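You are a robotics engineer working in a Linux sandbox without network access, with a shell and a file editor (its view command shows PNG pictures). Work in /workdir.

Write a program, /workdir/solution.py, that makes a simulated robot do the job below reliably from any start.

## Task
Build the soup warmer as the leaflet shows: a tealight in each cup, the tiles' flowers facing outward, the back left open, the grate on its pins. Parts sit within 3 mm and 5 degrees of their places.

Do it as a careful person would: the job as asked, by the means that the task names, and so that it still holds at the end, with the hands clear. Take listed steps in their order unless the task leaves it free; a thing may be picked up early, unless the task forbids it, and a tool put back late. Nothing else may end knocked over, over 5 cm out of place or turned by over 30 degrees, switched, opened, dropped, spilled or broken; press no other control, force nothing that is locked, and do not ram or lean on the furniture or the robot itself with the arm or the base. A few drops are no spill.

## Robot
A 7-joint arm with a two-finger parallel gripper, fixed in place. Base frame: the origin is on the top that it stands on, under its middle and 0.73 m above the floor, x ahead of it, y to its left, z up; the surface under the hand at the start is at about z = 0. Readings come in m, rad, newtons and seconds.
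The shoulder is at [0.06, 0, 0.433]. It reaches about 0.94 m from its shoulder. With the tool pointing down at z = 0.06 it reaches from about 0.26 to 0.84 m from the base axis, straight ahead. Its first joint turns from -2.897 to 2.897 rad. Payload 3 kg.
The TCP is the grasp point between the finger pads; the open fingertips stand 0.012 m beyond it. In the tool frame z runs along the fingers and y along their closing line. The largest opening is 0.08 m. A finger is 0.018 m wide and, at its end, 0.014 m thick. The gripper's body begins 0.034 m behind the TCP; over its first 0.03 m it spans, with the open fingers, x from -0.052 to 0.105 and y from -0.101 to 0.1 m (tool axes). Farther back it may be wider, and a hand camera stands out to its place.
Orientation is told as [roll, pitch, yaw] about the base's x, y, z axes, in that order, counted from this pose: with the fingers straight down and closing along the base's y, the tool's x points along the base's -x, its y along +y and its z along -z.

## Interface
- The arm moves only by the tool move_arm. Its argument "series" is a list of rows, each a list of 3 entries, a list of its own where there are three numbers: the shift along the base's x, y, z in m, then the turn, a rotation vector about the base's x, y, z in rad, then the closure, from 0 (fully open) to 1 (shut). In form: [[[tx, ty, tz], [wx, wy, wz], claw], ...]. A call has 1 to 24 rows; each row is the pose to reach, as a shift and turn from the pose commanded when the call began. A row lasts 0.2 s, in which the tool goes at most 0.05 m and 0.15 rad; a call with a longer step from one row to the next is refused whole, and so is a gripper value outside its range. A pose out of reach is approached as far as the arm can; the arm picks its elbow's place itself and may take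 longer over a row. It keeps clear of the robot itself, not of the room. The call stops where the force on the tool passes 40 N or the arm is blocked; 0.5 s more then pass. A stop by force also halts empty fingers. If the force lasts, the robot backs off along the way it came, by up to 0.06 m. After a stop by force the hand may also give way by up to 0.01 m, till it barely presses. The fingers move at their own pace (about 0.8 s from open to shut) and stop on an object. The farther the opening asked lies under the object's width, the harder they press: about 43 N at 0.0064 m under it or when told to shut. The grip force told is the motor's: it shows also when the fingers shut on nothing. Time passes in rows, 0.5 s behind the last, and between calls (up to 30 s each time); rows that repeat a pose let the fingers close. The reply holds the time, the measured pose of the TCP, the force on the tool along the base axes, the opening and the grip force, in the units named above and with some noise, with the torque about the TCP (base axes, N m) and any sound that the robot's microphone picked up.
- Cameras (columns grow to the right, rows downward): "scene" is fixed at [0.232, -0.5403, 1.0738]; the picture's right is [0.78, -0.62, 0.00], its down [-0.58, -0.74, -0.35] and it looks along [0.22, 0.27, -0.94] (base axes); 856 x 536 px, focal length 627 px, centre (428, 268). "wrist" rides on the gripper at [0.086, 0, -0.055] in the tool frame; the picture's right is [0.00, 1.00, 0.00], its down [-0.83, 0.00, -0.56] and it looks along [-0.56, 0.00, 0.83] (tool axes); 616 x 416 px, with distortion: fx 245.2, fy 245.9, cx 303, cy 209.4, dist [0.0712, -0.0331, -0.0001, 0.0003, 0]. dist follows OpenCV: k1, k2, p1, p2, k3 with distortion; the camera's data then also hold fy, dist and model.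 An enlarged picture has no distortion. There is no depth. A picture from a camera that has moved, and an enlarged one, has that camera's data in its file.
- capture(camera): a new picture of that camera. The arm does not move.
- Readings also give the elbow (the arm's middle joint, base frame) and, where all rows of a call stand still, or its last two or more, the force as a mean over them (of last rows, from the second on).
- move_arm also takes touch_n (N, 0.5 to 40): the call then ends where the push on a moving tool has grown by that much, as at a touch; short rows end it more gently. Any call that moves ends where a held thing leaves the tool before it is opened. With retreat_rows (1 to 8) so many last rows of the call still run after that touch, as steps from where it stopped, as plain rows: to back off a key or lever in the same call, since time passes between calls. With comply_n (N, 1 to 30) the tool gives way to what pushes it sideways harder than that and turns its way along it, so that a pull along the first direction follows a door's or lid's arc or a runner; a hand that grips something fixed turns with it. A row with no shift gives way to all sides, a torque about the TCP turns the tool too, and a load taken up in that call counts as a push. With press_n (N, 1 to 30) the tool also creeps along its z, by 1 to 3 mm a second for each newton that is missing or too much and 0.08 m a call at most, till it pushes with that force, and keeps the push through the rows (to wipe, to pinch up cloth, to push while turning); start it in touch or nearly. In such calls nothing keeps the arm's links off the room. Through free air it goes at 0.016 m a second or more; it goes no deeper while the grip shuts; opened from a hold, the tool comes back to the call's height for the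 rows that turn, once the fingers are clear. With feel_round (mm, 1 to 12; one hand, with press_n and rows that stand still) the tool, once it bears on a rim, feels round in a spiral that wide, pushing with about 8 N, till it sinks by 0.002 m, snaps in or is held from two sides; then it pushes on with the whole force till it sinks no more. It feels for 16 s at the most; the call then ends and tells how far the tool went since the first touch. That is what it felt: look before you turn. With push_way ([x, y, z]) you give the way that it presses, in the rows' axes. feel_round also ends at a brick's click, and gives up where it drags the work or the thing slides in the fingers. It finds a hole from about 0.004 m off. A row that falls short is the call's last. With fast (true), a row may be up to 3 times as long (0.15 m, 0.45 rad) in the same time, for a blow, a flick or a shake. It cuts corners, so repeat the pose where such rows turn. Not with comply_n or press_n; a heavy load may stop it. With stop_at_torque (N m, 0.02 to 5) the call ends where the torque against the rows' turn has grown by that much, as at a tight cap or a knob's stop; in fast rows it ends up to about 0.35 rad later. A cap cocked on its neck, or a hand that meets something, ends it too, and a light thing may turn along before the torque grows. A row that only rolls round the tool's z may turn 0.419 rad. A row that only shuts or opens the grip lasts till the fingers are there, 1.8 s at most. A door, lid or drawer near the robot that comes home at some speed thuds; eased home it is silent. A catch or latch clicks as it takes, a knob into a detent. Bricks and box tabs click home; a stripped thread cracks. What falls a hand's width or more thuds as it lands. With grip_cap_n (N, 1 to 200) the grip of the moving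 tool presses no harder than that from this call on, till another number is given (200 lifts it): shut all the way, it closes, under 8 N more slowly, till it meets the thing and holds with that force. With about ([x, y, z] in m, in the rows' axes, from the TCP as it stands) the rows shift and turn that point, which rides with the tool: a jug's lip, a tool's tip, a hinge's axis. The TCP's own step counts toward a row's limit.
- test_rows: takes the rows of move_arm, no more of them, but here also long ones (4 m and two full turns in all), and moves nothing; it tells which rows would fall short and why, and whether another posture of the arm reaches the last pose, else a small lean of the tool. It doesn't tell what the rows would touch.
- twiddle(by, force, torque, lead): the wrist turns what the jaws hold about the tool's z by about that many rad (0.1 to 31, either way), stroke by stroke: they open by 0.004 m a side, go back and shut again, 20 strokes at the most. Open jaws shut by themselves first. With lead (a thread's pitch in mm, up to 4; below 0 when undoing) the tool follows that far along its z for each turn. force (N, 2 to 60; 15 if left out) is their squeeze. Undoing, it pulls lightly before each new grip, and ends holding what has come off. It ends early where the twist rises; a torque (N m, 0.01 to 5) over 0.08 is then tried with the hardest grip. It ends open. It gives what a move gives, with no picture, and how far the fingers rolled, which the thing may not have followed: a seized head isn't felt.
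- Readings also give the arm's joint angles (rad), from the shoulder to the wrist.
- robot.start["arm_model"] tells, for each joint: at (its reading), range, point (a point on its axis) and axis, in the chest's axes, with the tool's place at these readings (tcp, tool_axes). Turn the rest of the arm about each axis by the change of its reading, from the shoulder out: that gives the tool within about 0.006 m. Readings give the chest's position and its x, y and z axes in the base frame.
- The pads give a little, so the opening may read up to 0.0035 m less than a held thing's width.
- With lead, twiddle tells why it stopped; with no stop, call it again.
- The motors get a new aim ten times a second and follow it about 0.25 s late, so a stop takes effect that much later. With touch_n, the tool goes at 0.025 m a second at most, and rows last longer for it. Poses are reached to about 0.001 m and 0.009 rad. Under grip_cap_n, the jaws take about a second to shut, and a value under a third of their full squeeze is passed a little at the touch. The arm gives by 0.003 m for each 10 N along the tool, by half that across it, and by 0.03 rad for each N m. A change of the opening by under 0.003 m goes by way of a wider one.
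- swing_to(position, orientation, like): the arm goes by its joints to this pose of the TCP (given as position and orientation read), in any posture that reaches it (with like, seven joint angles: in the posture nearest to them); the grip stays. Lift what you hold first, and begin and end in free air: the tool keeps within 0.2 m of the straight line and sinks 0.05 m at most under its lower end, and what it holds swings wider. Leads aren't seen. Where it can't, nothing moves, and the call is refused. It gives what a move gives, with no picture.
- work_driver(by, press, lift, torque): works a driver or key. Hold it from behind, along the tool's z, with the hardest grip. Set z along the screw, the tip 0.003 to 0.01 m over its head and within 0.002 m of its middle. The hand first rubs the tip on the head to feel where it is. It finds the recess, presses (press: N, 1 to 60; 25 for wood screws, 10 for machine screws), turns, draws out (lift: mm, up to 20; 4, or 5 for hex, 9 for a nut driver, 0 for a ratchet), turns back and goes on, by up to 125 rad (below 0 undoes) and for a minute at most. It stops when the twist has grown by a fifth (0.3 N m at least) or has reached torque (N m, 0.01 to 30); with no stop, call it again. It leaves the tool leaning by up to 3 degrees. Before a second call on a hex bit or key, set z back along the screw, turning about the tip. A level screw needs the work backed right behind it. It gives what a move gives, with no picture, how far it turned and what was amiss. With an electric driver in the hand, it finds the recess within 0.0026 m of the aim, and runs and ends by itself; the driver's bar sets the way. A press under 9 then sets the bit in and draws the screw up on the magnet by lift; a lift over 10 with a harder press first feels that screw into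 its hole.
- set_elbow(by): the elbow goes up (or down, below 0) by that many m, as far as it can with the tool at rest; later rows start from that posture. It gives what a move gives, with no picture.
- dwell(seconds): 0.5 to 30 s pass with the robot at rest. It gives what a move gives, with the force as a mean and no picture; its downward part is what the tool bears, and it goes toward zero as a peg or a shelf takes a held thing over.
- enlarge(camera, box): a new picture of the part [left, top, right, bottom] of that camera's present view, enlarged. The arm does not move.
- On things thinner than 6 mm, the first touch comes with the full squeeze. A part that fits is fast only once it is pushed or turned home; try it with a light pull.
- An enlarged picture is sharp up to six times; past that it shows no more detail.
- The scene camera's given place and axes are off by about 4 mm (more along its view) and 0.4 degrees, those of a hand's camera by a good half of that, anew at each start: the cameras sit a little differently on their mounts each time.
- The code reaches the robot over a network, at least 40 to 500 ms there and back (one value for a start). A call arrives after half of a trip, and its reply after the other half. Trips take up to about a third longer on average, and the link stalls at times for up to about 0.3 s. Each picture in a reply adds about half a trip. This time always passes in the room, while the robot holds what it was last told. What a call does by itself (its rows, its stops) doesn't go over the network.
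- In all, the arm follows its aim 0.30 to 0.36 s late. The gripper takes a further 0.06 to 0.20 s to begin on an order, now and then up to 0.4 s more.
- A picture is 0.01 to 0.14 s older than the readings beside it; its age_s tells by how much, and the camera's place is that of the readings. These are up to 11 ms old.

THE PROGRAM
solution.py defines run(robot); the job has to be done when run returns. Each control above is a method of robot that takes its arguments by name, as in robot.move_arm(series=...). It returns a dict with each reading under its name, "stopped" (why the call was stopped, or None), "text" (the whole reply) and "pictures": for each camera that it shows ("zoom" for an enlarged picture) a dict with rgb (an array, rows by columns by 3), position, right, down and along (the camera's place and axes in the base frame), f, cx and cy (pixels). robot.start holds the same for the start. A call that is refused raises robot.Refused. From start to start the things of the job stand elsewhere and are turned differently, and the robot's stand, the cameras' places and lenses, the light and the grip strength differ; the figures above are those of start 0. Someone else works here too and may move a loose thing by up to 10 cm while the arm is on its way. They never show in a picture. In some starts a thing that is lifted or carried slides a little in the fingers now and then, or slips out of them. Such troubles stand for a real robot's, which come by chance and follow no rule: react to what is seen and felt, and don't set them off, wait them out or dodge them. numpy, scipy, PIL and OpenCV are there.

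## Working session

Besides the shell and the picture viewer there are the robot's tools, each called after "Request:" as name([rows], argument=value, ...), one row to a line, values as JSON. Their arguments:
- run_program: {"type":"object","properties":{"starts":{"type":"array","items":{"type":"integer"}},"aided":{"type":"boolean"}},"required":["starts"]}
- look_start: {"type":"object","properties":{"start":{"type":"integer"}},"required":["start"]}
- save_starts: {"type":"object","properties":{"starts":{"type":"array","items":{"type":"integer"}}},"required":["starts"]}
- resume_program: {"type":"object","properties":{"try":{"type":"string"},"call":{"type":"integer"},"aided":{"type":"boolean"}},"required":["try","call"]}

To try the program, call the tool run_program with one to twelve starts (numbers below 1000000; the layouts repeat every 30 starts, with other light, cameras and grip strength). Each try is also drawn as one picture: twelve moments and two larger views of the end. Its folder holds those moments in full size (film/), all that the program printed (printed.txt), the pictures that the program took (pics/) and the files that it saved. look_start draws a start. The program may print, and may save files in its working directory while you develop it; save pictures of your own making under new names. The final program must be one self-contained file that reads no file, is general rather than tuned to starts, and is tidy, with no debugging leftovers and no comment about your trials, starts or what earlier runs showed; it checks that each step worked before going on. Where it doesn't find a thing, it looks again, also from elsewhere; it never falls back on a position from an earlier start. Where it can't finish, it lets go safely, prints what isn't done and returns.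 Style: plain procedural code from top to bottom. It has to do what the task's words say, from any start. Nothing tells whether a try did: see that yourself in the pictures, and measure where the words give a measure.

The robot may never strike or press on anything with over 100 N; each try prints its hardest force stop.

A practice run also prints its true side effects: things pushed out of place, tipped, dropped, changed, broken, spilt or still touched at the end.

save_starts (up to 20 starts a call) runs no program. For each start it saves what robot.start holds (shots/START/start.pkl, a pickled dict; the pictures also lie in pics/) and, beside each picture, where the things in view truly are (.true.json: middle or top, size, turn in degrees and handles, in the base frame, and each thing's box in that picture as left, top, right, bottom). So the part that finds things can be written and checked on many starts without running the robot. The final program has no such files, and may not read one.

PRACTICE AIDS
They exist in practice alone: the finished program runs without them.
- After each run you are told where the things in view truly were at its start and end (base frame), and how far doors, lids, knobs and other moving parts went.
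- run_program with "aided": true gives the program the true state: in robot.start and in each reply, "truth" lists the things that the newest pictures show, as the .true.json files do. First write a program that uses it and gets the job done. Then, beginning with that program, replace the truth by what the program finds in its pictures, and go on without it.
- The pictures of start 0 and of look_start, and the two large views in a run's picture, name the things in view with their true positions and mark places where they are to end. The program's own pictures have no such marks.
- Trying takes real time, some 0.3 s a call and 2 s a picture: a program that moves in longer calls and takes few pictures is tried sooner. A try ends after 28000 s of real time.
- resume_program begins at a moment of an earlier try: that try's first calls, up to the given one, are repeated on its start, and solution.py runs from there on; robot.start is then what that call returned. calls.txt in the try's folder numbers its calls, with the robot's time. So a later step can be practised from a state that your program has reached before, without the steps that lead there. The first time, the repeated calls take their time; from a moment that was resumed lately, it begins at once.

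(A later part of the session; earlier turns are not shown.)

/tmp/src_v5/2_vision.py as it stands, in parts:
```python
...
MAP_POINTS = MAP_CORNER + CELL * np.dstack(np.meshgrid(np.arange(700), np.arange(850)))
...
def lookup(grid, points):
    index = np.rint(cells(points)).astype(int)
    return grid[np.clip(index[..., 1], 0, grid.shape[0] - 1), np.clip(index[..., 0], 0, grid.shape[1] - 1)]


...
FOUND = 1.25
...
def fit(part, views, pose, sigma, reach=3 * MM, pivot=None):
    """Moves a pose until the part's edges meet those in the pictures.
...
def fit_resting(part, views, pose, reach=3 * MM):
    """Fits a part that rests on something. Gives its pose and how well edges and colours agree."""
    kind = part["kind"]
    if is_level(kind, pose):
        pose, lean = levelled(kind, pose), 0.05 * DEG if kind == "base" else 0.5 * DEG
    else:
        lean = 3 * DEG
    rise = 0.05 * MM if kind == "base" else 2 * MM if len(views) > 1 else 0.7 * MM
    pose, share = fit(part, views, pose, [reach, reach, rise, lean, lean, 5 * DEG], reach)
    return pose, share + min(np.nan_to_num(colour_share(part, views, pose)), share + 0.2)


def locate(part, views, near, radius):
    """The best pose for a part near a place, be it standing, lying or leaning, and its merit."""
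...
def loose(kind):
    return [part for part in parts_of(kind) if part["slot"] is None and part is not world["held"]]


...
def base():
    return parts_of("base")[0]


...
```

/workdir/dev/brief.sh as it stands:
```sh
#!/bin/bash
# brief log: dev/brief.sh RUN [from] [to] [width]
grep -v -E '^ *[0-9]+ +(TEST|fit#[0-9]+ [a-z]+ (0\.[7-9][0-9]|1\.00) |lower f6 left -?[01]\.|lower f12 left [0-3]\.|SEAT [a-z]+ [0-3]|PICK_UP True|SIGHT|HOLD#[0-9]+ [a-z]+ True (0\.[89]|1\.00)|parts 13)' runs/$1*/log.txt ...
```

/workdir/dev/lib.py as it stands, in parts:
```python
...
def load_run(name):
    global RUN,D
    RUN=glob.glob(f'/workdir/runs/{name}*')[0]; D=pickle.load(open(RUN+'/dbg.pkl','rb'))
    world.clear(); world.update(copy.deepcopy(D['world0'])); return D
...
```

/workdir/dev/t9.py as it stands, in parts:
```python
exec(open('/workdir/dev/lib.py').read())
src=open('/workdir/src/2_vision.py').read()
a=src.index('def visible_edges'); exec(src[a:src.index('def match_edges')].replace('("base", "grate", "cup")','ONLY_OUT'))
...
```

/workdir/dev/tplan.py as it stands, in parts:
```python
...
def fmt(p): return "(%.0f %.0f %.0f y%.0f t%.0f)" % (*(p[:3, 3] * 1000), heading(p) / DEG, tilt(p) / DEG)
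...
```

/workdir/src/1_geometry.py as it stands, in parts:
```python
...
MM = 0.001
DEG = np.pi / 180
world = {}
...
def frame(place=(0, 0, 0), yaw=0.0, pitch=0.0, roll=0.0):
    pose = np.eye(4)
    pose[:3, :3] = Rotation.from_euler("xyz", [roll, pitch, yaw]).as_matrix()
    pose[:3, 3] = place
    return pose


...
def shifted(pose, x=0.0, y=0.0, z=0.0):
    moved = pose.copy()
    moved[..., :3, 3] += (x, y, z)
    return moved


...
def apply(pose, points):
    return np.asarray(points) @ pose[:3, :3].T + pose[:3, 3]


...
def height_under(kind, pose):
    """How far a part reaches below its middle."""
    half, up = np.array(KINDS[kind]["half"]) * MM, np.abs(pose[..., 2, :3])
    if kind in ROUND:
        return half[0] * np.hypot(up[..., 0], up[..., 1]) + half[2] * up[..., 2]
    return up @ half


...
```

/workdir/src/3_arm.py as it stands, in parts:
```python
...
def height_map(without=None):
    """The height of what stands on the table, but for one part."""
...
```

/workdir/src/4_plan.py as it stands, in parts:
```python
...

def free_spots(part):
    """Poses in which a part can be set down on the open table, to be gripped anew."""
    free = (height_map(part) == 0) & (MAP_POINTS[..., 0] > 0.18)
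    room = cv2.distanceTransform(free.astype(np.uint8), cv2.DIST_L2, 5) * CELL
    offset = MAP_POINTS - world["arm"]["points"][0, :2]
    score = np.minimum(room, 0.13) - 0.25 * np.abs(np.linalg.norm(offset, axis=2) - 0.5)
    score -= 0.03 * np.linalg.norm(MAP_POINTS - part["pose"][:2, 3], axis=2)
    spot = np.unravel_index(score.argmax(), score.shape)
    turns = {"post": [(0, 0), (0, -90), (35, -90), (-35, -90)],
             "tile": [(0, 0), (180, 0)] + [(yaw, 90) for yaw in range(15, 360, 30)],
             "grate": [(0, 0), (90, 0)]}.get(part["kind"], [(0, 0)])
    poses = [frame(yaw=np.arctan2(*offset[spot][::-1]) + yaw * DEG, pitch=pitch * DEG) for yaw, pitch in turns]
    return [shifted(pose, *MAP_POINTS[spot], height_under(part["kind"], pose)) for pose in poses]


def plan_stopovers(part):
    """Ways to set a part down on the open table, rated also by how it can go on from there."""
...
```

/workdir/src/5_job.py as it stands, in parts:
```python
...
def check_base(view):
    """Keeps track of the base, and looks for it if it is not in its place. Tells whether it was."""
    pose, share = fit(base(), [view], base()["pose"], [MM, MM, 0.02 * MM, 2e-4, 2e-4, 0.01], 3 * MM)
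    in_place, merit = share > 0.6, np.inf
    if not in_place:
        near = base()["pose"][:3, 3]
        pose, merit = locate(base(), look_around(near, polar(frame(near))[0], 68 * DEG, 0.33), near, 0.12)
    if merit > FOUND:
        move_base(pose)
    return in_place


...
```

```bash
cd /workdir; dev/brief.sh 018_start92 150 999 190 | head -70
```

```text
155 CHOOSE post cost 2.6 part (242.5 32.6 43.5 y46.7 t0.1) hand (247.1 37.5 63.0 y46.7 t42.1) -> (311.4 -206.4 66.9 y18.5 t42.0) 
159 fit#65 post 0.67 [2.01 -1.72 0.73 | -2.4 -3.2 -0.1] E(-1.5 1.9 -1.0 y0 t0)
171 CHOOSE post cost 6.9 part (204.2 -45.1 37.0 y31.8 t0.1) hand (211.2 -40.8 54.6 y31.8 t56.0) -> (266.6 -92.9 65.1 y-71.5 t56.0) 
179 MOVE {} z159.1 F [-0.4, 0.2, 0.7] gap 0.0 stopped: the held thing left the tool
179 POSTURE [ 0.18 0.2 -0.07 2.88 -0.42 1.02 -0.04] [-0.85 0.29 0.11 2.68 0.44 1.12 0.12]
182 LOSE post (264.5 -84.9 97.1 y-71.5 t0.2)
183 LOOK_AROUND [264.55 -84.91]
187 DISCOVER post [185, 187] ['(151.5 -60.7 9.4 y-161.8 t90.1)E(-0.5 1.3 -0.6 y-1 t90)'] doubts []
187 CHOOSE post None
187 SURVEY
201 CHOOSE post None
201 SURVEY
215 CHOOSE post None
215 SURVEY
229 CHOOSE post None
230 END cpu 95 t 480
```

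```bash
cd /workdir; ls runs/018_start92 runs/018_start92/pics | tail -30; cat dev/t12.py dev/t13.py
```

```text
237_wrist.json
237_wrist.png
239_wrist.json
239_wrist.png
242_wrist.json
242_wrist.png
244_wrist.json
244_wrist.png
246_wrist.json
246_wrist.png
248_wrist.json
248_wrist.png
250_wrist.json
250_wrist.png
252_wrist.json
252_wrist.png
254_wrist.json
254_wrist.png
256_wrist.json
256_wrist.png
258_wrist.json
258_wrist.png
261_wrist.json
261_wrist.png
263_wrist.json
263_wrist.png
265_wrist.json
265_wrist.png
267_wrist.json
267_wrist.png
exec(open('/workdir/dev/tplan.py').read().split("if __name__")[0])
load_run(sys.argv[1])
S=[s for s in D['states'] if s[0]=='choose' and s[1]==int(sys.argv[2])][0]
world['parts']=S[4]; world['hand']=S[3]; kind=S[2]
part=[p for p in loose(kind) if .3<tilt(p['pose'])<2.8][int((sys.argv+[0])[3])]; print(fmt(part['pose']),part['failures'])
H=height_map(part)
for width,mk,holds in grips(kind):
    hands=(np.array(alike(kind,part['pose']))[None]@np.array(holds)[:,None]).reshape(-1,4,4)
    c=crowding(H,hands,width+PLAY); live=np.isfinite(c)
    print(width,mk,len(hands),live.sum())
    if live.any():
        j,s=postures(hands[live]); pc=pose_costs(H,hands[live],width+PLAY)
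        outline = hands[live, :2, :3] @ surface_points(HAND, 60 * MM).T + hands[live, :2, 3:]
        column = np.linalg.norm(outline - world["arm"]["points"][0, :2, None], axis=1).min(1)
        for h,a,b,cc,q,col in list(zip(hands[live],s,pc,c[live],j,column))[:14]: print('  yaw %.0f tilt %.0f crowd %.1f strain %.1f cost %.1f col %.3f'%(heading(h)/DEG,tilt(h)/DEG,cc,a,b,col),np.round(q,2), cramped(q[None]))
for f in (plan_building,plan_stopovers,plan_slides): print(f.__name__,[(round(p['cost'],1),p.get('slide',np.zeros(3))[:2]*1000) for p in f(part)])
im=cv2.applyColorMap(np.clip(H*2500,0,255).astype(np.uint8),cv2.COLORMAP_JET)[...,::-1].copy(); paint(im,cells(apply(part['pose'],extent(kind))),(255,255,255))
c=cells(part['pose'][:3,3]).astype(int); save([im[c[1]-120:c[1]+120,c[0]-120:c[0]+160][::-1]],1,scale=2.5)
exec(open('/workdir/dev/tplan.py').read().split("if __name__")[0])
load_run(sys.argv[1]); D0=D
for n in sys.argv[2:]:
    S=[s for s in D0['states'] if s[0]=='choose' and s[1]==int(n)][0]
    world['parts']=S[4]; world['hand']=S[3]; t0=time.time(); r=choose(S[2])
    print(n, r and "cost %.1f f%d part %s hand %s -> %s %s" % (r["cost"], r['part']['failures'],fmt(r["part"]["pose"]), fmt(r["part"]["pose"] @ r["grip"]), fmt(r["place"]), "SPOT" * ("spots" in r) + "SLIDE" * ("slide" in r)),'%.0fs'%(time.time()-t0))
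```

```bash
cd /workdir; dev/brief.sh 018_start93 0 999 170 | awk '/CHOOSE tile/{f=1} f' | head -90
```

```text
248 CHOOSE tile cost 0.2 part (639.7 -143.6 33.9 y-45.1 t0.1) hand (639.7 -143.6 49.9 y-45.1 t0.1) -> (455.5 -31.0 63.0 y45.0 t0.0) 
257 MOVE {} z151.2 F [0.1, 0.5, -0.9] gap 0.0091 mean force: [0.06, -0.38, 0.01] / heard: thud
258 DROPPED tile 0.53 (534.4 -134.9 151.1 y2.3 t0.0)
258 LOSE tile (534.2 -134.9 133.5 y2.3 t0.0)
259 LOOK_AROUND [ 534.18 -134.91]
263 DISCOVER tile [261, 263] ['(551.5 -77.9 33.4 y2.3 t0.2)E(-0.5 0.1 0.4 y0 t0)'] doubts []
263 CHOOSE tile cost 0.2 part (672.1 -110.7 33.6 y-44.9 t0.0) hand (672.1 -110.7 49.6 y-44.9 t0.0) -> (455.5 -31.0 63.0 y45.0 t0.0) 
277 MOVE {'touch_n': 12} z61.9 F [0.3, 1.0, 0.3] gap 0.0037 stopped in row 14: touch
277 lower f12 left 4.8 off [ 0.43 -0.36] 0.4
279 CHOOSE tile cost 0.5 part (704.7 -78.7 32.3 y-45.0 t0.1) hand (705.8 -79.7 49.9 y135.0 t12.1) -> (364.4 -32.4 64.6 y135.0 t12.0) 
288 MOVE {} z151.9 F [-0.5, 0.1, 0.2] gap 0.0093 mean force: [0.28, -0.24, -0.29] / heard: thud
289 DROPPED tile 0.26 (673.2 -74.5 151.9 y136.2 t13.0)
289 LOSE tile (672.9 -73.6 133.7 y-43.8 t1.7)
290 LOOK_AROUND [672.93 -73.63]
294 DISCOVER tile [292, 294] ['(656.9 -38.0 21.2 y-131.3 t91.9)E(-0.1 0.0 0.2 y-79 t89)'] doubts []
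294 CHOOSE tile cost -0.5 part (656.9 -38.0 21.2 y-131.3 t91.9) hand (656.9 -38.0 44.2 y-30.0 t0.0) -> (607.3 24.8 44.2 y-30.0 t0.0) SLIDE
299 MOVE {'touch_n': 3} z37.0 F [-0.2, -0.6, 0.1] gap 0.0 stopped in row 14: touch
299 lower f3 left 4.6 off [-0.71 0.8 ] 0.5
300 MOVE {'press_n': 5, 'push_way': [0, 0, -1]} z24.3 F [-0.1, -1.6, 2.8] gap 0.0 mean force: [0.72, -1.01, 4.65]
301 LOSE tile (608.2 24.8 21.4 y-135.4 t91.1)
301 LOOK_AROUND [608.19 24.79]
307 DISCOVER tile [303, 307] ['(616.8 13.1 10.1 y-41.1 t90.8)E(-0.2 0.1 0.1 y10 t90)'] doubts []
307 CHOOSE tile cost -0.5 part (616.8 13.1 10.1 y-41.1 t90.8) hand (610.9 9.7 25.9 y30.0 t10.0) -> (645.9 70.3 25.9 y30.0 t10.0) SLIDE
313 MOVE {'touch_n': 3} z25.8 F [0.1, 0.4, 0.6] gap 0.0 stopped in row 9: touch
313 lower f3 left 11.8 off [-0.65 -1.23] 0.3
314 MOVE {'press_n': 5, 'push_way': [0, 0, -1]} z17.7 F [-1.5, -2.0, 5.3] gap 0.0 mean force: [-1.53, -2.2, 5.7]
315 LOSE tile (652.2 73.9 10.0 y144.3 t89.8)
315 LOOK_AROUND [652.24 73.9 ]
323 DISCOVER tile [319, 323] ['(644.7 55.5 2.2 y1.1 t90.5)E(-0.3 0.5 0.2 y41 t90)'] doubts []
323 CHOOSE tile cost 0.4 part (644.7 55.5 2.2 y1.1 t90.5) hand (651.5 55.5 18.2 y180.0 t10.0) -> (669.2 73.2 18.2 y180.0 t10.0) SLIDE
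330 MOVE {'touch_n': 3} z17.7 F [-0.1, -0.7, 0.5] gap 0.0 stopped in row 10: touch
330 lower f3 left 11.8 off [ 0.9 -2.16] 0.3
331 MOVE {'press_n': 5, 'push_way': [0, 0, -1]} z17.4 F [-1.7, -1.0, 5.3] gap 0.0 mean force: [-1.8, -1.55, 4.8]
332 LOSE tile (662.0 72.3 1.9 y11.2 t90.1)
332 LOOK_AROUND [662.02 72.31]
340 DISCOVER tile [336, 340] ['(662.3 72.5 2.1 y-12.6 t89.3)E(-0.7 0.5 0.1 y25 t90)'] doubts []
340 CHOOSE tile cost 39.1 part (662.3 72.5 2.1 y-12.6 t89.3) hand (662.3 72.5 16.7 y170.0 t0.0) -> (638.2 66.1 16.7 y170.0 t0.0) SLIDE
347 MOVE {'touch_n': 3} z16.5 F [0.7, 0.5, -0.5] gap 0.0 stopped in row 10: touch
347 lower f3 left 12.4 off [-0.55 -0.26] 0.4
348 MOVE {'press_n': 5, 'push_way': [0, 0, -1]} z16.3 F [-1.1, 0.3, 7.1] gap 0.0 mean force: [0.38, 0.3, 5.31]
349 LOSE tile (638.3 66.6 1.4 y51.1 t90.0)
349 LOOK_AROUND [638.25 66.61]
357 DISCOVER tile [353, 357] ['(639.0 66.6 2.2 y-11.6 t90.6)E(-1.0 0.6 0.2 y25 t90)'] doubts []
357 CHOOSE tile cost 0.3 part (639.0 66.6 2.2 y-11.6 t90.6) hand (639.0 66.6 16.7 y150.0 t0.0) -> (600.1 44.1 16.7 y150.0 t0.0) SLIDE
364 MOVE {'touch_n': 3} z16.6 F [-0.4, 0.7, 1.1] gap 0.0 stopped in row 9: touch
364 lower f3 left 12.2 off [ 0.52 -0.1 ] 0.3
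365 MOVE {'press_n': 5, 'push_way': [0, 0, -1]} z16.4 F [3.1, 1.9, 4.1] gap 0.0 mean force: [2.01, 2.44, 4.16]
366 LOSE tile (601.0 44.4 1.9 y134.2 t90.0)
366 LOOK_AROUND [601.04 44.44]
374 DISCOVER tile [370, 374] ['(607.4 47.7 2.2 y-0.8 t90.6)E(-0.6 0.7 0.2 y21 t90)'] doubts []
374 CHOOSE tile cost 39.1 part (607.4 47.7 2.2 y-0.8 t90.6) hand (607.4 47.7 16.7 y150.0 t0.0) -> (631.5 54.2 16.7 y150.0 t0.0) SLIDE
380 MOVE {'touch_n': 3} z16.4 F [0.4, 0.3, 0.2] gap 0.0 stopped in row 11: touch
380 lower f3 left 12.1 off [1.33 0.97] 0.1
381 MOVE {'press_n': 5, 'push_way': [0, 0, -1]} z16.5 F [-1.6, -0.8, 5.0] gap 0.0 mean force: [-1.91, -0.61, 5.06]
382 LOSE tile (631.1 54.0 1.9 y44.2 t90.1)
382 LOOK_AROUND [631.13 54.01]
390 DISCOVER tile [386, 390] ['(630.6 53.6 2.4 y5.3 t90.4)E(-0.4 0.6 0.4 y26 t90)'] doubts []
390 CHOOSE tile cost 0.3 part (630.6 53.6 2.4 y5.3 t90.4) hand (630.6 53.6 16.8 y180.0 t0.0) -> (652.2 66.1 16.8 y180.0 t0.0) SLIDE
397 MOVE {'touch_n': 3} z16.4 F [1.2, -0.4, 0.7] gap 0.0001 stopped in row 10: touch
397 lower f3 left 12.1 off [-0.08 0.73] 0.2
398 MOVE {'press_n': 5, 'push_way': [0, 0, -1]} z16.4 F [-1.7, -2.1, 5.3] gap 0.0001 mean force: [-1.72, -1.23, 5.71]
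399 LOSE tile (652.2 65.4 1.9 y168.7 t89.8)
399 LOOK_AROUND [652.18 65.41]
407 DISCOVER tile [403, 407] ['(650.3 64.8 2.1 y106.1 t90.0)E(-0.7 0.8 0.1 y128 t90)'] doubts []
407 CHOOSE tile cost 10.2 part (650.3 64.8 2.1 y106.1 t90.0) hand (652.5 63.9 15.4 y158.1 t20.1) -> (422.6 -340.4 61.9 y60.3 t70.0) SPOT
415 SET_DOWN
420 MOVE {'touch_n': 4} z61.5 F [0.6, -0.9, 1.1] gap 0.0487 stopped in row 19: touch
420 lower f4 left 15.5 off [-0.1 1.39] 0.3
421 CHOOSE tile cost 3.2 part (415.8 -350.6 59.6 y150.1 t90.1) hand (432.1 -359.9 62.6 y-29.9 t64.1) -> (365.5 -33.6 65.7 y135.0 t26.0) 
424 fit#149 tile 0.25 [0.01 -0.06 -0.38 | 0.0 0.0 -0.0] E(-23.5 -39.3 57.6 y90 t90)
424 fit#150 tile 0.09 [0.80 -2.35 0.03 | 0.1 0.0 -0.1] E(-2.9 -23.5 23.0 y137 t90)
424 LOSE tile (415.8 -350.6 59.6 y150.1 t90.1)
424 PICK_UP False gap 29.8
424 LOOK_AROUND [ 415.84 -350.58]
429 DISCOVER tile [426, 429] ['(438.6 -310.8 1.1 y-112.6 t89.5)E(-0.4 0.2 -0.9 y-173 t90)'] doubts []
429 CHOOSE tile cost 38.2 part (438.6 -310.8 1.1 y-112.6 t89.5) hand (438.6 -310.8 15.4 y110.0 t0.0) -> (451.6 -310.8 15.4 y110.0 t0.0) SLIDE
436 MOVE {'touch_n': 3} z16.7 F [0.0, 0.4, 1.0] gap 0.0 stopped in row 9: touch
436 lower f3 left 13.0 off [-0.34 0.25] 0.4
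437 MOVE {'press_n': 5, 'push_way': [0, 0, -1]} z16.5 F [-2.2, 1.3, 4.2] gap 0.0 mean force: [-2.32, 0.48, 4.96]
438 LOSE tile (449.9 -309.8 1.4 y98.8 t90.6)
438 LOOK_AROUND [ 449.92 -309.76]
443 DISCOVER tile [441, 443] ['(451.9 -309.9 1.1 y-117.0 t89.5)E(-0.1 0.1 -0.9 y-180 t90)'] doubts []
443 CHOOSE tile cost 38.2 part (451.9 -309.9 1.1 y-117.0 t89.5) hand (451.9 -309.9 15.3 y90.0 t0.0) -> (461.1 -300.7 15.3 y90.0 t0.0) SLIDE
449 MOVE {'touch_n': 3} z16.4 F [0.4, 0.1, 0.6] gap 0.0 stopped in row 9: touch
449 lower f3 left 12.7 off [ 0.47 -0.04] 0.4
450 MOVE {'press_n': 5, 'push_way': [0, 0, -1]} z16.4 F [-3.0, -2.2, 4.0] gap 0.0 mean force: [-3.03, -2.86, 5.23]
451 LOSE tile (458.8 -300.2 1.5 y-21.0 t90.0)
451 LOOK_AROUND [ 458.82 -300.23]
456 DISCOVER tile [454, 456] ['(459.1 -302.5 1.4 y-122.9 t90.5)E(0.1 -0.5 -0.6 y175 t90)'] doubts []
456 CHOOSE tile cost 38.2 part (459.1 -302.5 1.4 y-122.9 t90.5) hand (459.1 -302.5 15.7 y60.0 t0.0) -> (465.6 -291.2 15.7 y60.0 t0.0) SLIDE
```

```bash
cd /workdir; for r in 95 99; do echo == $r; dev/brief.sh 018_start$r 0 999 170 | awk '/CHOOSE tile/{f=1} f' | grep -v "LOOK_AROUND\|lower f3\|touch_n': 3\|LOSE" | head -48; done
```

```text
== 95
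236 CHOOSE tile cost 0.2 part (681.4 -253.9 34.6 y-45.8 t0.1) hand (681.4 -253.9 50.6 y-45.8 t0.1) -> (490.9 -138.0 63.0 y45.0 t0.0) 
248 DROPPED tile 0.31 (638.0 -239.6 148.6 y-20.5 t0.3)
253 DISCOVER tile [251, 253] ['(637.1 -204.6 19.2 y-81.8 t99.8)E(0.1 0.4 -1.8 y-50 t92)'] doubts []
253 CHOOSE tile cost 13.2 part (637.1 -204.6 19.2 y-81.8 t99.8) hand (634.9 -205.8 31.6 y150.9 t9.9) -> (393.4 -376.6 61.0 y25.1 t78.0) SPOT
257 PICK_UP False gap 60.7
257 CHOOSE tile cost 13.8 part (636.3 -205.0 20.6 y-135.3 t87.8) hand (633.2 -202.6 29.4 y-32.5 t29.5) -> (386.0 -390.5 61.9 y-64.9 t70.0) SPOT
265 SET_DOWN
270 MOVE {'touch_n': 4} z63.6 F [-0.3, -0.4, 0.9] gap 0.049 stopped in row 21: touch
270 lower f4 left 15.2 off [2.65 0.96] 0.4
271 CHOOSE tile cost 3.1 part (384.6 -381.1 59.5 y25.4 t89.9) hand (401.5 -373.0 62.6 y25.4 t64.1) -> (488.7 -140.2 65.8 y45.0 t26.0) 
274 fit#106 tile 0.10 [-0.00 0.00 -1.69 | -0.3 0.0 0.0] E(-18.9 44.7 57.5 y-89 t90)
274 fit#107 tile 0.10 [1.85 -1.16 -0.01 | -0.0 0.0 0.3] E(13.7 19.1 23.0 y-137 t90)
274 PICK_UP False gap 29.8
278 DISCOVER tile [276, 278] ['(405.3 -426.3 1.3 y-151.9 t90.0)E(0.3 -1.3 -0.7 y94 t90)'] doubts []
278 CHOOSE tile cost 38.2 part (405.3 -426.3 1.3 y-151.9 t90.0) hand (405.3 -426.3 15.8 y-80.0 t0.0) -> (373.4 -394.5 15.8 y-80.0 t0.0) SLIDE
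285 MOVE {'press_n': 5, 'push_way': [0, 0, -1]} z16.5 F [1.2, -1.1, 2.7] gap 0.0002 mean force: [1.0, -1.07, 3.41]
292 DISCOVER tile [289, 292] ['(373.9 -395.6 1.7 y-143.3 t90.0)E(-0.1 -0.6 -0.3 y102 t90)'] doubts []
292 CHOOSE tile cost 38.2 part (373.9 -395.6 1.7 y-143.3 t90.0) hand (373.9 -395.6 15.9 y-90.0 t0.0) -> (361.3 -399.0 15.9 y-90.0 t0.0) SLIDE
300 MOVE {'press_n': 5, 'push_way': [0, 0, -1]} z16.2 F [1.9, 0.9, 4.6] gap 0.0 mean force: [2.12, 0.44, 4.48]
306 DISCOVER tile [304, 306] ['(362.2 -398.3 2.3 y-147.9 t90.0)E(-0.8 -0.3 0.3 y96 t90)'] doubts []
306 CHOOSE tile cost 9.6 part (362.2 -398.3 2.3 y-147.9 t90.0) hand (363.3 -400.5 15.6 y115.6 t20.2) -> (368.2 -389.5 61.9 y51.9 t70.0) SPOT
310 PICK_UP False gap 60.9
310 CHOOSE tile cost 38.2 part (361.8 -397.3 1.6 y27.3 t90.0) hand (361.8 -397.3 16.1 y-90.0 t0.0) -> (373.0 -390.8 16.1 y-90.0 t0.0) SLIDE
318 MOVE {'press_n': 5, 'push_way': [0, 0, -1]} z16.4 F [-1.7, -2.4, 5.1] gap 0.0 mean force: [-1.7, -1.05, 4.31]
325 DISCOVER tile [322, 325] ['(373.3 -392.9 1.6 y-112.7 t89.9)E(0.3 -0.9 -0.4 y131 t90)'] doubts []
325 CHOOSE tile cost 38.2 part (373.3 -392.9 1.6 y-112.7 t89.9) hand (373.3 -392.9 15.6 y-80.0 t0.0) -> (391.0 -375.2 15.6 y-80.0 t0.0) SLIDE
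333 MOVE {'press_n': 5, 'push_way': [0, 0, -1]} z16.2 F [0.3, -0.7, 4.8] gap 0.0002 mean force: [-1.16, -1.43, 4.75]
339 DISCOVER tile [337, 339] ['(390.0 -375.8 1.6 y-137.6 t90.0)E(0.0 -0.8 -0.4 y106 t90)'] doubts []
339 CHOOSE tile cost 38.2 part (390.0 -375.8 1.6 y-137.6 t90.0) hand (390.0 -375.8 15.7 y-70.0 t0.0) -> (439.5 -326.3 15.7 y-70.0 t0.0) SLIDE
346 MOVE {'press_n': 5, 'push_way': [0, 0, -1]} z16.2 F [-1.5, -3.2, 6.2] gap 0.0 mean force: [-1.65, -1.7, 5.28]
352 DISCOVER tile [350, 352] ['(438.4 -327.9 1.4 y-68.9 t89.9)E(0.4 -0.9 -0.6 y174 t90)'] doubts []
352 CHOOSE tile cost 38.2 part (438.4 -327.9 1.4 y-68.9 t89.9) hand (438.4 -327.9 15.5 y-70.0 t0.0) -> (429.2 -337.1 15.5 y-70.0 t0.0) SLIDE
359 MOVE {'press_n': 5, 'push_way': [0, 0, -1]} z16.2 F [1.0, 1.3, 4.2] gap 0.0 mean force: [1.02, 1.54, 4.75]
365 DISCOVER tile [363, 365] ['(429.6 -336.8 2.0 y-144.6 t90.0)E(-0.4 -0.8 -0.0 y98 t90)'] doubts []
365 CHOOSE tile cost 9.4 part (429.6 -336.8 2.0 y-144.6 t90.0) hand (430.7 -339.0 15.3 y116.7 t20.3) -> (389.6 -371.0 61.9 y55.1 t70.0) SPOT
368 PICK_UP False gap 61.2
368 CHOOSE tile cost 38.2 part (428.9 -335.1 1.4 y21.0 t90.0) hand (428.9 -335.1 15.9 y-80.0 t0.0) -> (379.4 -384.6 15.9 y-80.0 t0.0) SLIDE
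376 MOVE {'press_n': 5, 'push_way': [0, 0, -1]} z16.8 F [0.1, 0.9, 0.2] gap 0.0002 stops so far: 1, the hardest at 40 N / stopped in row 7: the force on the tool passed i
382 DISCOVER tile [380, 382] ['(419.6 -349.5 1.9 y-104.5 t90.1)E(-0.4 -0.5 -0.1 y139 t90)'] doubts []
382 CHOOSE tile cost 11.7 part (419.6 -349.5 1.9 y-104.5 t90.1) hand (420.7 -351.6 15.3 y115.9 t20.1) -> (389.6 -371.0 61.9 y55.1 t70.0) SPOT
385 PICK_UP False gap 60.7
385 CHOOSE tile cost 38.2 part (419.0 -348.1 1.5 y21.4 t90.0) hand (419.0 -348.1 16.0 y50.0 t0.0) -> (409.8 -357.3 16.0 y50.0 t0.0) SLIDE
393 MOVE {'press_n': 5, 'push_way': [0, 0, -1]} z16.3 F [1.8, 2.0, 3.5] gap 0.0 mean force: [1.21, 1.78, 4.66] / stops so far: 1, the hardest at 40 N
399 DISCOVER tile [397, 399] ['(410.6 -358.6 1.9 y-141.8 t89.9)E(-0.4 -0.6 -0.1 y102 t90)'] doubts []
399 CHOOSE tile cost 9.4 part (410.6 -358.6 1.9 y-141.8 t89.9) hand (411.7 -360.8 15.3 y115.8 t20.2) -> (389.6 -371.0 61.9 y55.1 t70.0) SPOT
402 PICK_UP False gap 61.3
402 CHOOSE tile cost 38.2 part (409.9 -357.1 1.6 y22.6 t90.0) hand (409.9 -357.1 16.0 y-80.0 t0.0) -> (419.1 -347.9 16.0 y-80.0 t0.0) SLIDE
410 MOVE {'press_n': 5, 'push_way': [0, 0, -1]} z16.3 F [-1.6, -0.5, 6.3] gap 0.0 mean force: [-0.72, -1.46, 5.15] / stops so far: 1, the hardest at 40 N
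== 99
190 CHOOSE tile cost 0.2 part (676.3 -180.0 34.6 y-44.9 t0.4) hand (676.3 -179.9 50.6 y-44.9 t0.4) -> (492.4 -67.8 63.0 y45.0 t0.0) 
202 DROPPED tile 0.36 (616.3 -147.7 149.3 y-12.4 t0.5)
207 DISCOVER tile [205, 207] ['(613.1 -115.2 17.7 y-129.4 t88.1)E(0.1 -0.2 0.7 y-102 t93)'] doubts []
207 CHOOSE tile cost 11.2 part (613.1 -115.2 17.7 y-129.4 t88.1) hand (613.3 -115.0 26.5 y152.4 t3.7) -> (423.4 -347.7 61.0 y30.3 t78.0) SPOT
213 SET_DOWN
218 MOVE {'touch_n': 4} z62.2 F [0.0, 0.2, 1.3] gap 0.0492 stopped in row 19: touch
218 lower f4 left 14.8 off [-0.46 0.77] 0.1
219 CHOOSE tile cost 3.2 part (415.5 -351.2 59.5 y120.3 t89.9) hand (425.0 -367.4 62.6 y-59.7 t64.1) -> (402.7 -70.0 65.8 y135.0 t26.0) 
223 fit#85 tile 0.19 [0.00 -1.29 -1.10 | 4.3 0.0 0.0] E(-55.8 -26.5 57.5 y92 t90)
223 fit#86 tile 0.16 [0.01 0.26 -0.00 | 0.0 -0.0 -0.5] E(-14.5 -26.5 23.0 y134 t90)
223 PICK_UP False gap 29.9
229 DISCOVER tile [226, 229] ['(473.6 -325.8 1.7 y-149.4 t90.3)E(0.6 -0.8 -0.3 y-173 t90)'] doubts []
229 CHOOSE tile cost 38.2 part (473.6 -325.8 1.7 y-149.4 t90.3) hand (473.6 -325.8 15.9 y40.0 t0.0) -> (473.6 -280.8 15.9 y40.0 t0.0) SLIDE
237 MOVE {'press_n': 5, 'push_way': [0, 0, -1]} z16.2 F [-0.1, -2.9, 4.5] gap 0.0 mean force: [-0.38, -2.78, 4.47]
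243 DISCOVER tile [241, 243] ['(460.7 -286.2 3.6 y-177.5 t94.5)E(0.7 -1.2 1.6 y-172 t90)'] doubts []
243 CHOOSE tile cost 38.2 part (460.7 -286.2 3.6 y-177.5 t94.5) hand (460.7 -286.2 20.1 y40.0 t0.0) -> (460.7 -299.2 20.1 y40.0 t0.0) SLIDE
250 MOVE {'press_n': 5, 'push_way': [0, 0, -1]} z17.5 F [0.3, 3.0, 4.5] gap 0.0 mean force: [0.17, 2.23, 4.59]
256 DISCOVER tile [254, 256] ['(460.1 -298.8 2.0 y-139.7 t89.9)E(0.1 -0.8 0.0 y-133 t90)'] doubts []
256 CHOOSE tile cost 9.8 part (460.1 -298.8 2.0 y-139.7 t89.9) hand (457.8 -298.5 15.4 y-7.2 t19.9) -> (427.5 -345.3 61.9 y30.3 t70.0) SPOT
263 SET_DOWN
268 MOVE {'touch_n': 4} z61.9 F [0.0, 0.6, 0.9] gap 0.0489 stopped in row 19: touch
268 lower f4 left 14.7 off [ 1.99 -1.32] 0.5
269 CHOOSE tile cost 3.2 part (417.9 -353.2 59.6 y-60.1 t89.8) hand (427.3 -369.5 62.6 y-60.1 t64.2) -> (490.3 -69.9 65.8 y45.0 t26.0) 
275 fit#103 tile 0.54 [-0.21 0.40 -0.02 | 1.8 0.0 0.0] E(-3.5 6.4 -1.7 y90 t90)
275 fit#104 tile 0.53 [-0.59 0.12 -0.51 | 0.9 -0.0 0.0] E(-3.5 6.4 -0.2 y90 t90)
285 MOVE {'touch_n': 12} z66.7 F [0.0, -0.3, 2.2] gap 0.0039 stopped in row 13: touch
285 lower f12 left 5.3 off [0.52 0.32] 0.3
287 CHOOSE tile cost 0.3 part (708.9 -147.7 32.8 y-44.9 t0.2) hand (709.4 -148.2 49.6 y135.1 t6.1) -> (400.4 -69.1 63.9 y135.2 t6.0) 
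291 fit#109 tile 0.48 [0.68 -0.06 -0.07 | -0.0 0.1 -0.4] E(-2.7 -3.2 -0.3 y-0 t0)
291 PICK_UP False gap 29.7
291 CHOOSE tile cost 0.3 part (741.4 -115.0 32.2 y-44.6 t0.1) hand (741.9 -115.6 49.1 y135.4 t6.1) -> (400.4 -69.1 63.9 y135.2 t6.0) 
293 fit#111 tile 0.45 [-0.45 0.57 -0.14 | -0.0 -0.2 -0.8] E(-3.5 -2.3 -0.9 y-0 t0)
293 PICK_UP False gap 29.7
293 CHOOSE tile cost 0.4 part (712.4 -145.1 32.8 y134.6 t0.0) hand (712.9 -145.6 49.7 y-45.4 t6.0) -> (400.2 23.9 63.9 y45.2 t6.0) 
302 MOVE {} z273.9 F [0.2, 0.5, -0.4] gap 0.009 mean force: [0.3, 0.07, 0.13] / heard: thud
303 DROPPED tile 0.49 (618.7 -57.8 273.9 y-2.9 t4.5)
308 DISCOVER tile [306, 308] ['(592.2 -78.0 10.6 y-106.6 t90.0)E(0.2 -1.0 0.6 y-107 t90)'] doubts []
308 CHOOSE tile cost 14.6 part (592.2 -78.0 10.6 y-106.6 t90.0) hand (592.7 -78.0 22.2 y-179.7 t4.1) -> (426.0 -346.1 60.0 y30.3 t86.0) SPOT
315 SET_DOWN
317 REFUSED swing_to {'position': [0.4262575818122154, -0.34599438946229605, 0.23952154629035943], 'orientation': [-2.4424906541753444e-15, 1.5009831567151237, 0.52967472
322 MOVE {'touch_n': 4} z60.1 F [-0.9, 0.6, 0.4] gap 0.0489 stopped in row 19: touch
322 lower f4 left 14.7 off [-1.05 -1.44] 0.1
323 CHOOSE tile cost 3.8 part (414.9 -353.4 59.5 y-59.8 t89.9) hand (424.4 -369.6 62.6 y-59.8 t63.9) -> (401.8 25.5 65.8 y-134.8 t26.0) 
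327 fit#120 tile 0.14 [-0.00 2.21 0.31 | -0.4 -0.0 -0.1] E(-55.0 -32.6 57.5 y-89 t90)
327 fit#121 tile 0.42 [-0.01 -1.00 0.00 | 0.0 0.0 -0.8] E(-53.8 -62.5 23.0 y180 t90)
327 PICK_UP False gap 30.1
333 DISCOVER tile [330, 333] ['(472.8 -320.7 2.1 y158.1 t90.5)E(0.8 -0.7 0.1 y128 t90)'] doubts []
333 CHOOSE tile cost 9.4 part (472.8 -320.7 2.1 y158.1 t90.5) hand (470.8 -321.7 15.5 y29.4 t19.4) -> (427.5 -345.3 61.9 y30.3 t70.0) SPOT
```

```bash
cd /workdir; cat dev/t11.py dev/t14.py; head -30 dev/tplan.py; python3 dev/t11.py 018_start99 103 104 109 111
```

```text
exec(open('/workdir/dev/lib.py').read())
load_run(sys.argv[1])
ims=[]
for k in sys.argv[2:]:
    part,V,F=get_fit(int(k))
    for v in V[-1:]:
        ims.append(overlay(v,part,[F['out'][0],F['pose']]))
save(ims,2)
exec(open('/workdir/dev/tplan.py').read().split("if __name__")[0])
load_run(sys.argv[1])
S=[s for s in D['states'] if s[0]=='choose' and s[1]==int(sys.argv[2])][0]
world['parts']=S[4]; world['hand']=S[3]; kind=S[2]
part=[p for p in loose(kind) if .3<tilt(p['pose'])<2.8][0]; pose=part['pose']; H=height_map(part)
for spot in free_spots(part):
    ways=plan_moves(part,[spot]); part['pose']=spot; on=plan_building(part); part['pose']=pose
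    print(fmt(spot),[(round(w['cost'],1),fmt(w['place'])) for w in ways],[(round(w['cost'],1),fmt(spot@w['grip']),fmt(w['place'])) for w in on])
    if tilt(spot)>1 and not ways:
        hands=np.array([spot@h for h in grips(kind)[1][2]]); hands=hands[(tilt(hands)<1.5)&(hands[:,2,0]<0)]
        j,s=postures(hands); w=arm_chain(j)[2][:,5]
        print('    ',[(round(tilt(h)/DEG),c,round(a,1),round(z*1000)) for h,c,a,z in zip(hands,crowding(H,hands,.061),s,w[:,2])])
exec(open('/workdir/dev/lib.py').read())
def fmt(p): return "(%.0f %.0f %.0f y%.0f t%.0f)" % (*(p[:3, 3] * 1000), heading(p) / DEG, tilt(p) / DEG)
in_reach=lambda w:True
ONLY=os.environ.get('ONLY')
def dry():
    o=[]; world['chance']=np.random.default_rng(0)
    for _ in range(20):
        kind = next((kind for kind in SLOTS if seats(kind) and loose(kind) and (not ONLY or kind in ONLY)), None)
        if kind is None: break
        t0=time.time(); plan=choose(kind)
        if plan is None: o.append('%s NONE %s'%(kind,[fmt(p['pose']) for p in loose(kind)])); [world['parts'].remove(p) for p in []]; world['parts']=[p for p in world['parts'] if p['kind']!=kind or p['slot'] is not None]; continue
        part=plan['part']; pick=part['pose']@plan['grip']
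        o.append('%s%.1f t%.0f/%.0f%s'%(kind[:2],plan['cost'],tilt(pick)/DEG,tilt(plan['place'])/DEG,' SPOT'*('spots' in plan)+(' SLIDE%s'%(plan['slide'][:2]*1000) if 'slide' in plan else '')))
        part['pose']=plan['place']@inv(plan['grip']); world['hand']=shifted(plan['place'],z=.07)
        if 'spots' not in plan and 'slide' not in plan: part['pose'][2,3]-=DROP[kind]; assert take_seat(part)
    return ' | '.join(o)
if __name__=='__main__':
    for n in sys.argv[1:]:
        world.clear(); world.update(pickle.load(open(f'/tmp/w{n}.pkl','rb'))); t0=time.time(); print(n,dry(),'%.0fs'%(time.time()-t0))
```

View /workdir/v/a.png

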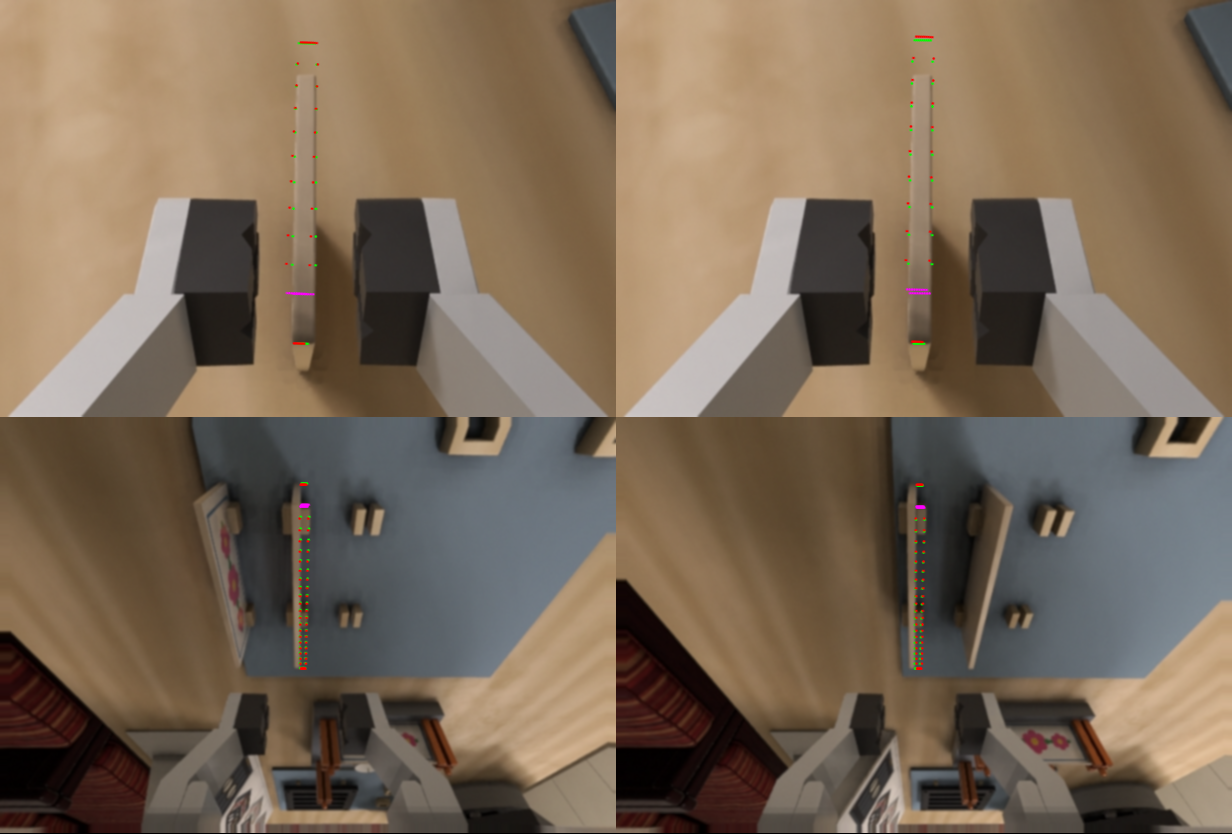

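```bash
cd /workdir; cp -r src /tmp/src_v6; python3 - <<'E'
import re
def sub(f,a,b):
    s=open(f).read(); assert s.count(a)==1,(f,a,s.count(a)); open(f,'w').write(s.replace(a,b))
sub('src/2_vision.py','''    pose, share = fit(part, views, pose, [reach, reach, rise, lean, lean, 5 * DEG], reach)
''','''    pose, share = fit(part, views, pose, [reach, reach, rise, lean, lean, 5 * DEG], reach)
    sunk = lookup(world["ground"], pose[:3, 3]) + height_under(kind, pose) - pose[2, 3]
    if 0 < sunk < 2 * MM and kind != "base":
        pose = shifted(pose, z=sunk)
''')
sub('src/5_job.py','''    if merit > FOUND:
        part["pose"] = pose
    return merit > FOUND
''','''    # Seen edge-on, a tile does not show which way it faces.
    if merit < FOUND or part["kind"] == "tile" and pose[:3, 1] @ part["pose"][:3, 1] < 0:
        return False
    part["pose"] = pose
    return True
''')
sub('src/4_plan.py','''def free_spots(part):
    """Poses in which a part can be set down on the open table, to be gripped anew."""
    free = (height_map(part) == 0) & (MAP_POINTS[..., 0] > 0.18)
''','''def leaning_spots(heights):
    """Poses in which a tile stands on its end beside the base and leans on a post."""
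    spots = [base()["pose"] @ frame(yaw=side * DEG) @ frame((x * MM, -83 * MM, 48 * MM), roll=-10 * DEG)
             @ frame(yaw=face * DEG, pitch=90 * DEG)
             for side in range(0, 360, 90) for x in (-68, 68) for face in (0, 180)]
    foot = np.array([[59.5, 0, z] for z in range(-30, 31, 10)]) * MM
    return [spot for spot in spots if not lookup(heights, apply(spot, foot)).any()]


def free_spots(part):
    """Poses in which a part can be set down on the table, to be gripped anew."""
    heights = height_map(part)
    if part["kind"] == "tile":
        return leaning_spots(heights)
    free = (heights == 0) & (MAP_POINTS[..., 0] > 0.18)
''')
sub('src/4_plan.py','''             "tile": [(0, 0), (180, 0)] + [(yaw, 90) for yaw in range(15, 360, 30)],
''','')
E
cat > dev/t15.py <<'E'
exec(open('/workdir/dev/tplan.py').read().split("if __name__")[0])
for run in sys.argv[1:]:
    load_run(run)
    S=[s for s in D['states'] if s[0]=='choose' and s[2]=='tile']
    for S in (S[0],S[-1]):
      for flip in (90,-90):
        world['parts']=copy.deepcopy(S[4]); world['hand']=S[3]
        part=loose('tile')[0]; part['kind']='cup'; spot=free_spots(part)[0]; part['kind']='tile'
        part['pose']=frame((*spot[:2,3],0.002),yaw=1.0,roll=flip*DEG); t0=time.time()
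        P=sorted(plan_stopovers(part),key=lambda p:p['cost'])
        print(run,fmt(base()['pose']),len(free_spots(part)),[(round(p['cost'],1)) for p in P][:6],P and fmt(P[0]['place']),'%.0fs'%(time.time()-t0))
E
python3 dev/t15.py 016_start107 016_start76 016_start60 016_start64 016_start78 016_start66 016_start74 017_start62
```

```text
016_start107 (380 301 11 y0 t0) 16 [np.float64(35.5), np.float64(35.7)] (476 233 64 y0 t60) 14s
016_start107 (380 301 11 y0 t0) 16 [np.float64(35.5), np.float64(35.7)] (476 233 64 y0 t60) 14s
016_start107 (380 301 11 y-0 t0) 16 [np.float64(35.6), np.float64(35.7)] (476 233 64 y-0 t60) 14s
016_start107 (380 301 11 y-0 t0) 16 [np.float64(35.6), np.float64(35.7)] (476 233 64 y-0 t60) 13s
016_start76 (517 -162 11 y-45 t0) 16 [np.float64(11.5), np.float64(35.6), np.float64(35.7)] (537 -278 64 y-45 t60) 16s
016_start76 (517 -162 11 y-45 t0) 16 [np.float64(11.5), np.float64(35.6), np.float64(35.7)] (537 -278 64 y-45 t60) 16s
016_start76 (517 -163 11 y-45 t0) 16 [np.float64(13.1), np.float64(35.8), np.float64(35.8)] (536 -278 64 y-45 t60) 16s
016_start76 (517 -163 11 y-45 t0) 16 [np.float64(11.6), np.float64(35.8), np.float64(35.8)] (536 -278 64 y-45 t60) 16s
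016_start60 (478 -131 11 y-45 t0) 16 [np.float64(11.3), np.float64(11.3), np.float64(22.1), np.float64(35.6)] (459 -247 64 y-135 t60) 17s
016_start60 (478 -131 11 y-45 t0) 16 [np.float64(11.3), np.float64(11.4), np.float64(22.0), np.float64(35.6)] (459 -247 64 y-135 t60) 17s
016_start60 (477 -130 11 y-45 t0) 16 [np.float64(11.7), np.float64(13.0), np.float64(35.6), np.float64(35.7)] (458 -246 64 y-135 t60) 17s
016_start60 (477 -130 11 y-45 t0) 16 [np.float64(11.8), np.float64(22.6), np.float64(35.6), np.float64(35.7)] (497 -246 64 y-45 t60) 17s
016_start64 (480 -56 11 y-45 t0) 16 [np.float64(13.8), np.float64(14.6), np.float64(35.6), np.float64(35.8)] (365 -76 64 y-135 t60) 14s
016_start64 (480 -56 11 y-45 t0) 16 [np.float64(13.7), np.float64(14.5), np.float64(35.6), np.float64(35.8)] (365 -76 64 y-135 t60) 16s
016_start64 (480 -56 11 y-45 t0) 16 [np.float64(15.7), np.float64(17.5), np.float64(35.8), np.float64(35.8)] (365 -37 62 y135 t76) 18s
016_start64 (480 -56 11 y-45 t0) 16 [np.float64(14.7), np.float64(16.0), np.float64(35.8), np.float64(35.8)] (364 -76 64 y-135 t60) 18s
016_start78 (481 -57 11 y-45 t0) 16 [np.float64(13.7), np.float64(14.4), np.float64(35.6), np.float64(35.8)] (365 -76 64 y-135 t60) 19s
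016_start78 (481 -57 11 y-45 t0) 16 [np.float64(13.7), np.float64(14.3), np.float64(35.6), np.float64(35.8)] (365 -76 64 y-135 t60) 19s
016_start78 (481 -56 11 y-45 t0) 16 [np.float64(15.6), np.float64(16.9), np.float64(35.8), np.float64(35.8)] (367 -38 61 y135 t76) 19s
016_start78 (481 -56 11 y-45 t0) 16 [np.float64(14.4), np.float64(15.9), np.float64(35.8), np.float64(35.8)] (366 -76 64 y-135 t60) 19s
016_start66 (551 -127 11 y-45 t0) 16 [np.float64(35.6), np.float64(36.7)] (532 -243 64 y-135 t60) 15s
016_start66 (551 -127 11 y-45 t0) 16 [np.float64(35.6), np.float64(36.7)] (532 -243 64 y-135 t60) 15s
016_start66 (551 -127 11 y-45 t0) 16 [np.float64(35.8), np.float64(36.8)] (531 -243 64 y-135 t60) 15s
016_start66 (551 -127 11 y-45 t0) 16 [np.float64(35.8), np.float64(36.8)] (531 -243 64 y-135 t60) 15s
016_start74 (415 -166 11 y131 t0) 16 [np.float64(37.3), np.float64(37.6), np.float64(41.9)] (426 -282 61 y-49 t76) 16s
016_start74 (415 -166 11 y131 t0) 16 [np.float64(37.3), np.float64(37.6), np.float64(41.9)] (426 -282 61 y-49 t76) 16s
016_start74 (414 -166 11 y131 t0) 16 [np.float64(39.5), np.float64(39.7), np.float64(43.9)] (425 -282 61 y-49 t76) 16s
016_start74 (414 -166 11 y131 t0) 16 [np.float64(39.5), np.float64(39.7), np.float64(43.9)] (425 -282 61 y-49 t76) 16s
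017_start62 (346 -126 11 y-71 t0) 16 [np.float64(11.6), np.float64(11.6), np.float64(11.8), np.float64(11.9), np.float64(35.5)] (441 -195 64 y-71 t60) 17s
017_start62 (346 -126 11 y-71 t0) 16 [np.float64(11.6), np.float64(11.7), np.float64(11.7), np.float64(11.8), np.float64(35.5)] (441 -195 64 y-71 t60) 18s
017_start62 (345 -126 11 y-71 t0) 16 [np.float64(13.8), np.float64(13.9), np.float64(13.9), np.float64(14.4), np.float64(37.7)] (414 -31 64 y19 t60) 21s
017_start62 (345 -126 11 y-71 t0) 16 [np.float64(13.8), np.float64(13.9), np.float64(14.0), np.float64(14.6), np.float64(37.7)] (379 -14 64 y109 t60) 21s
```

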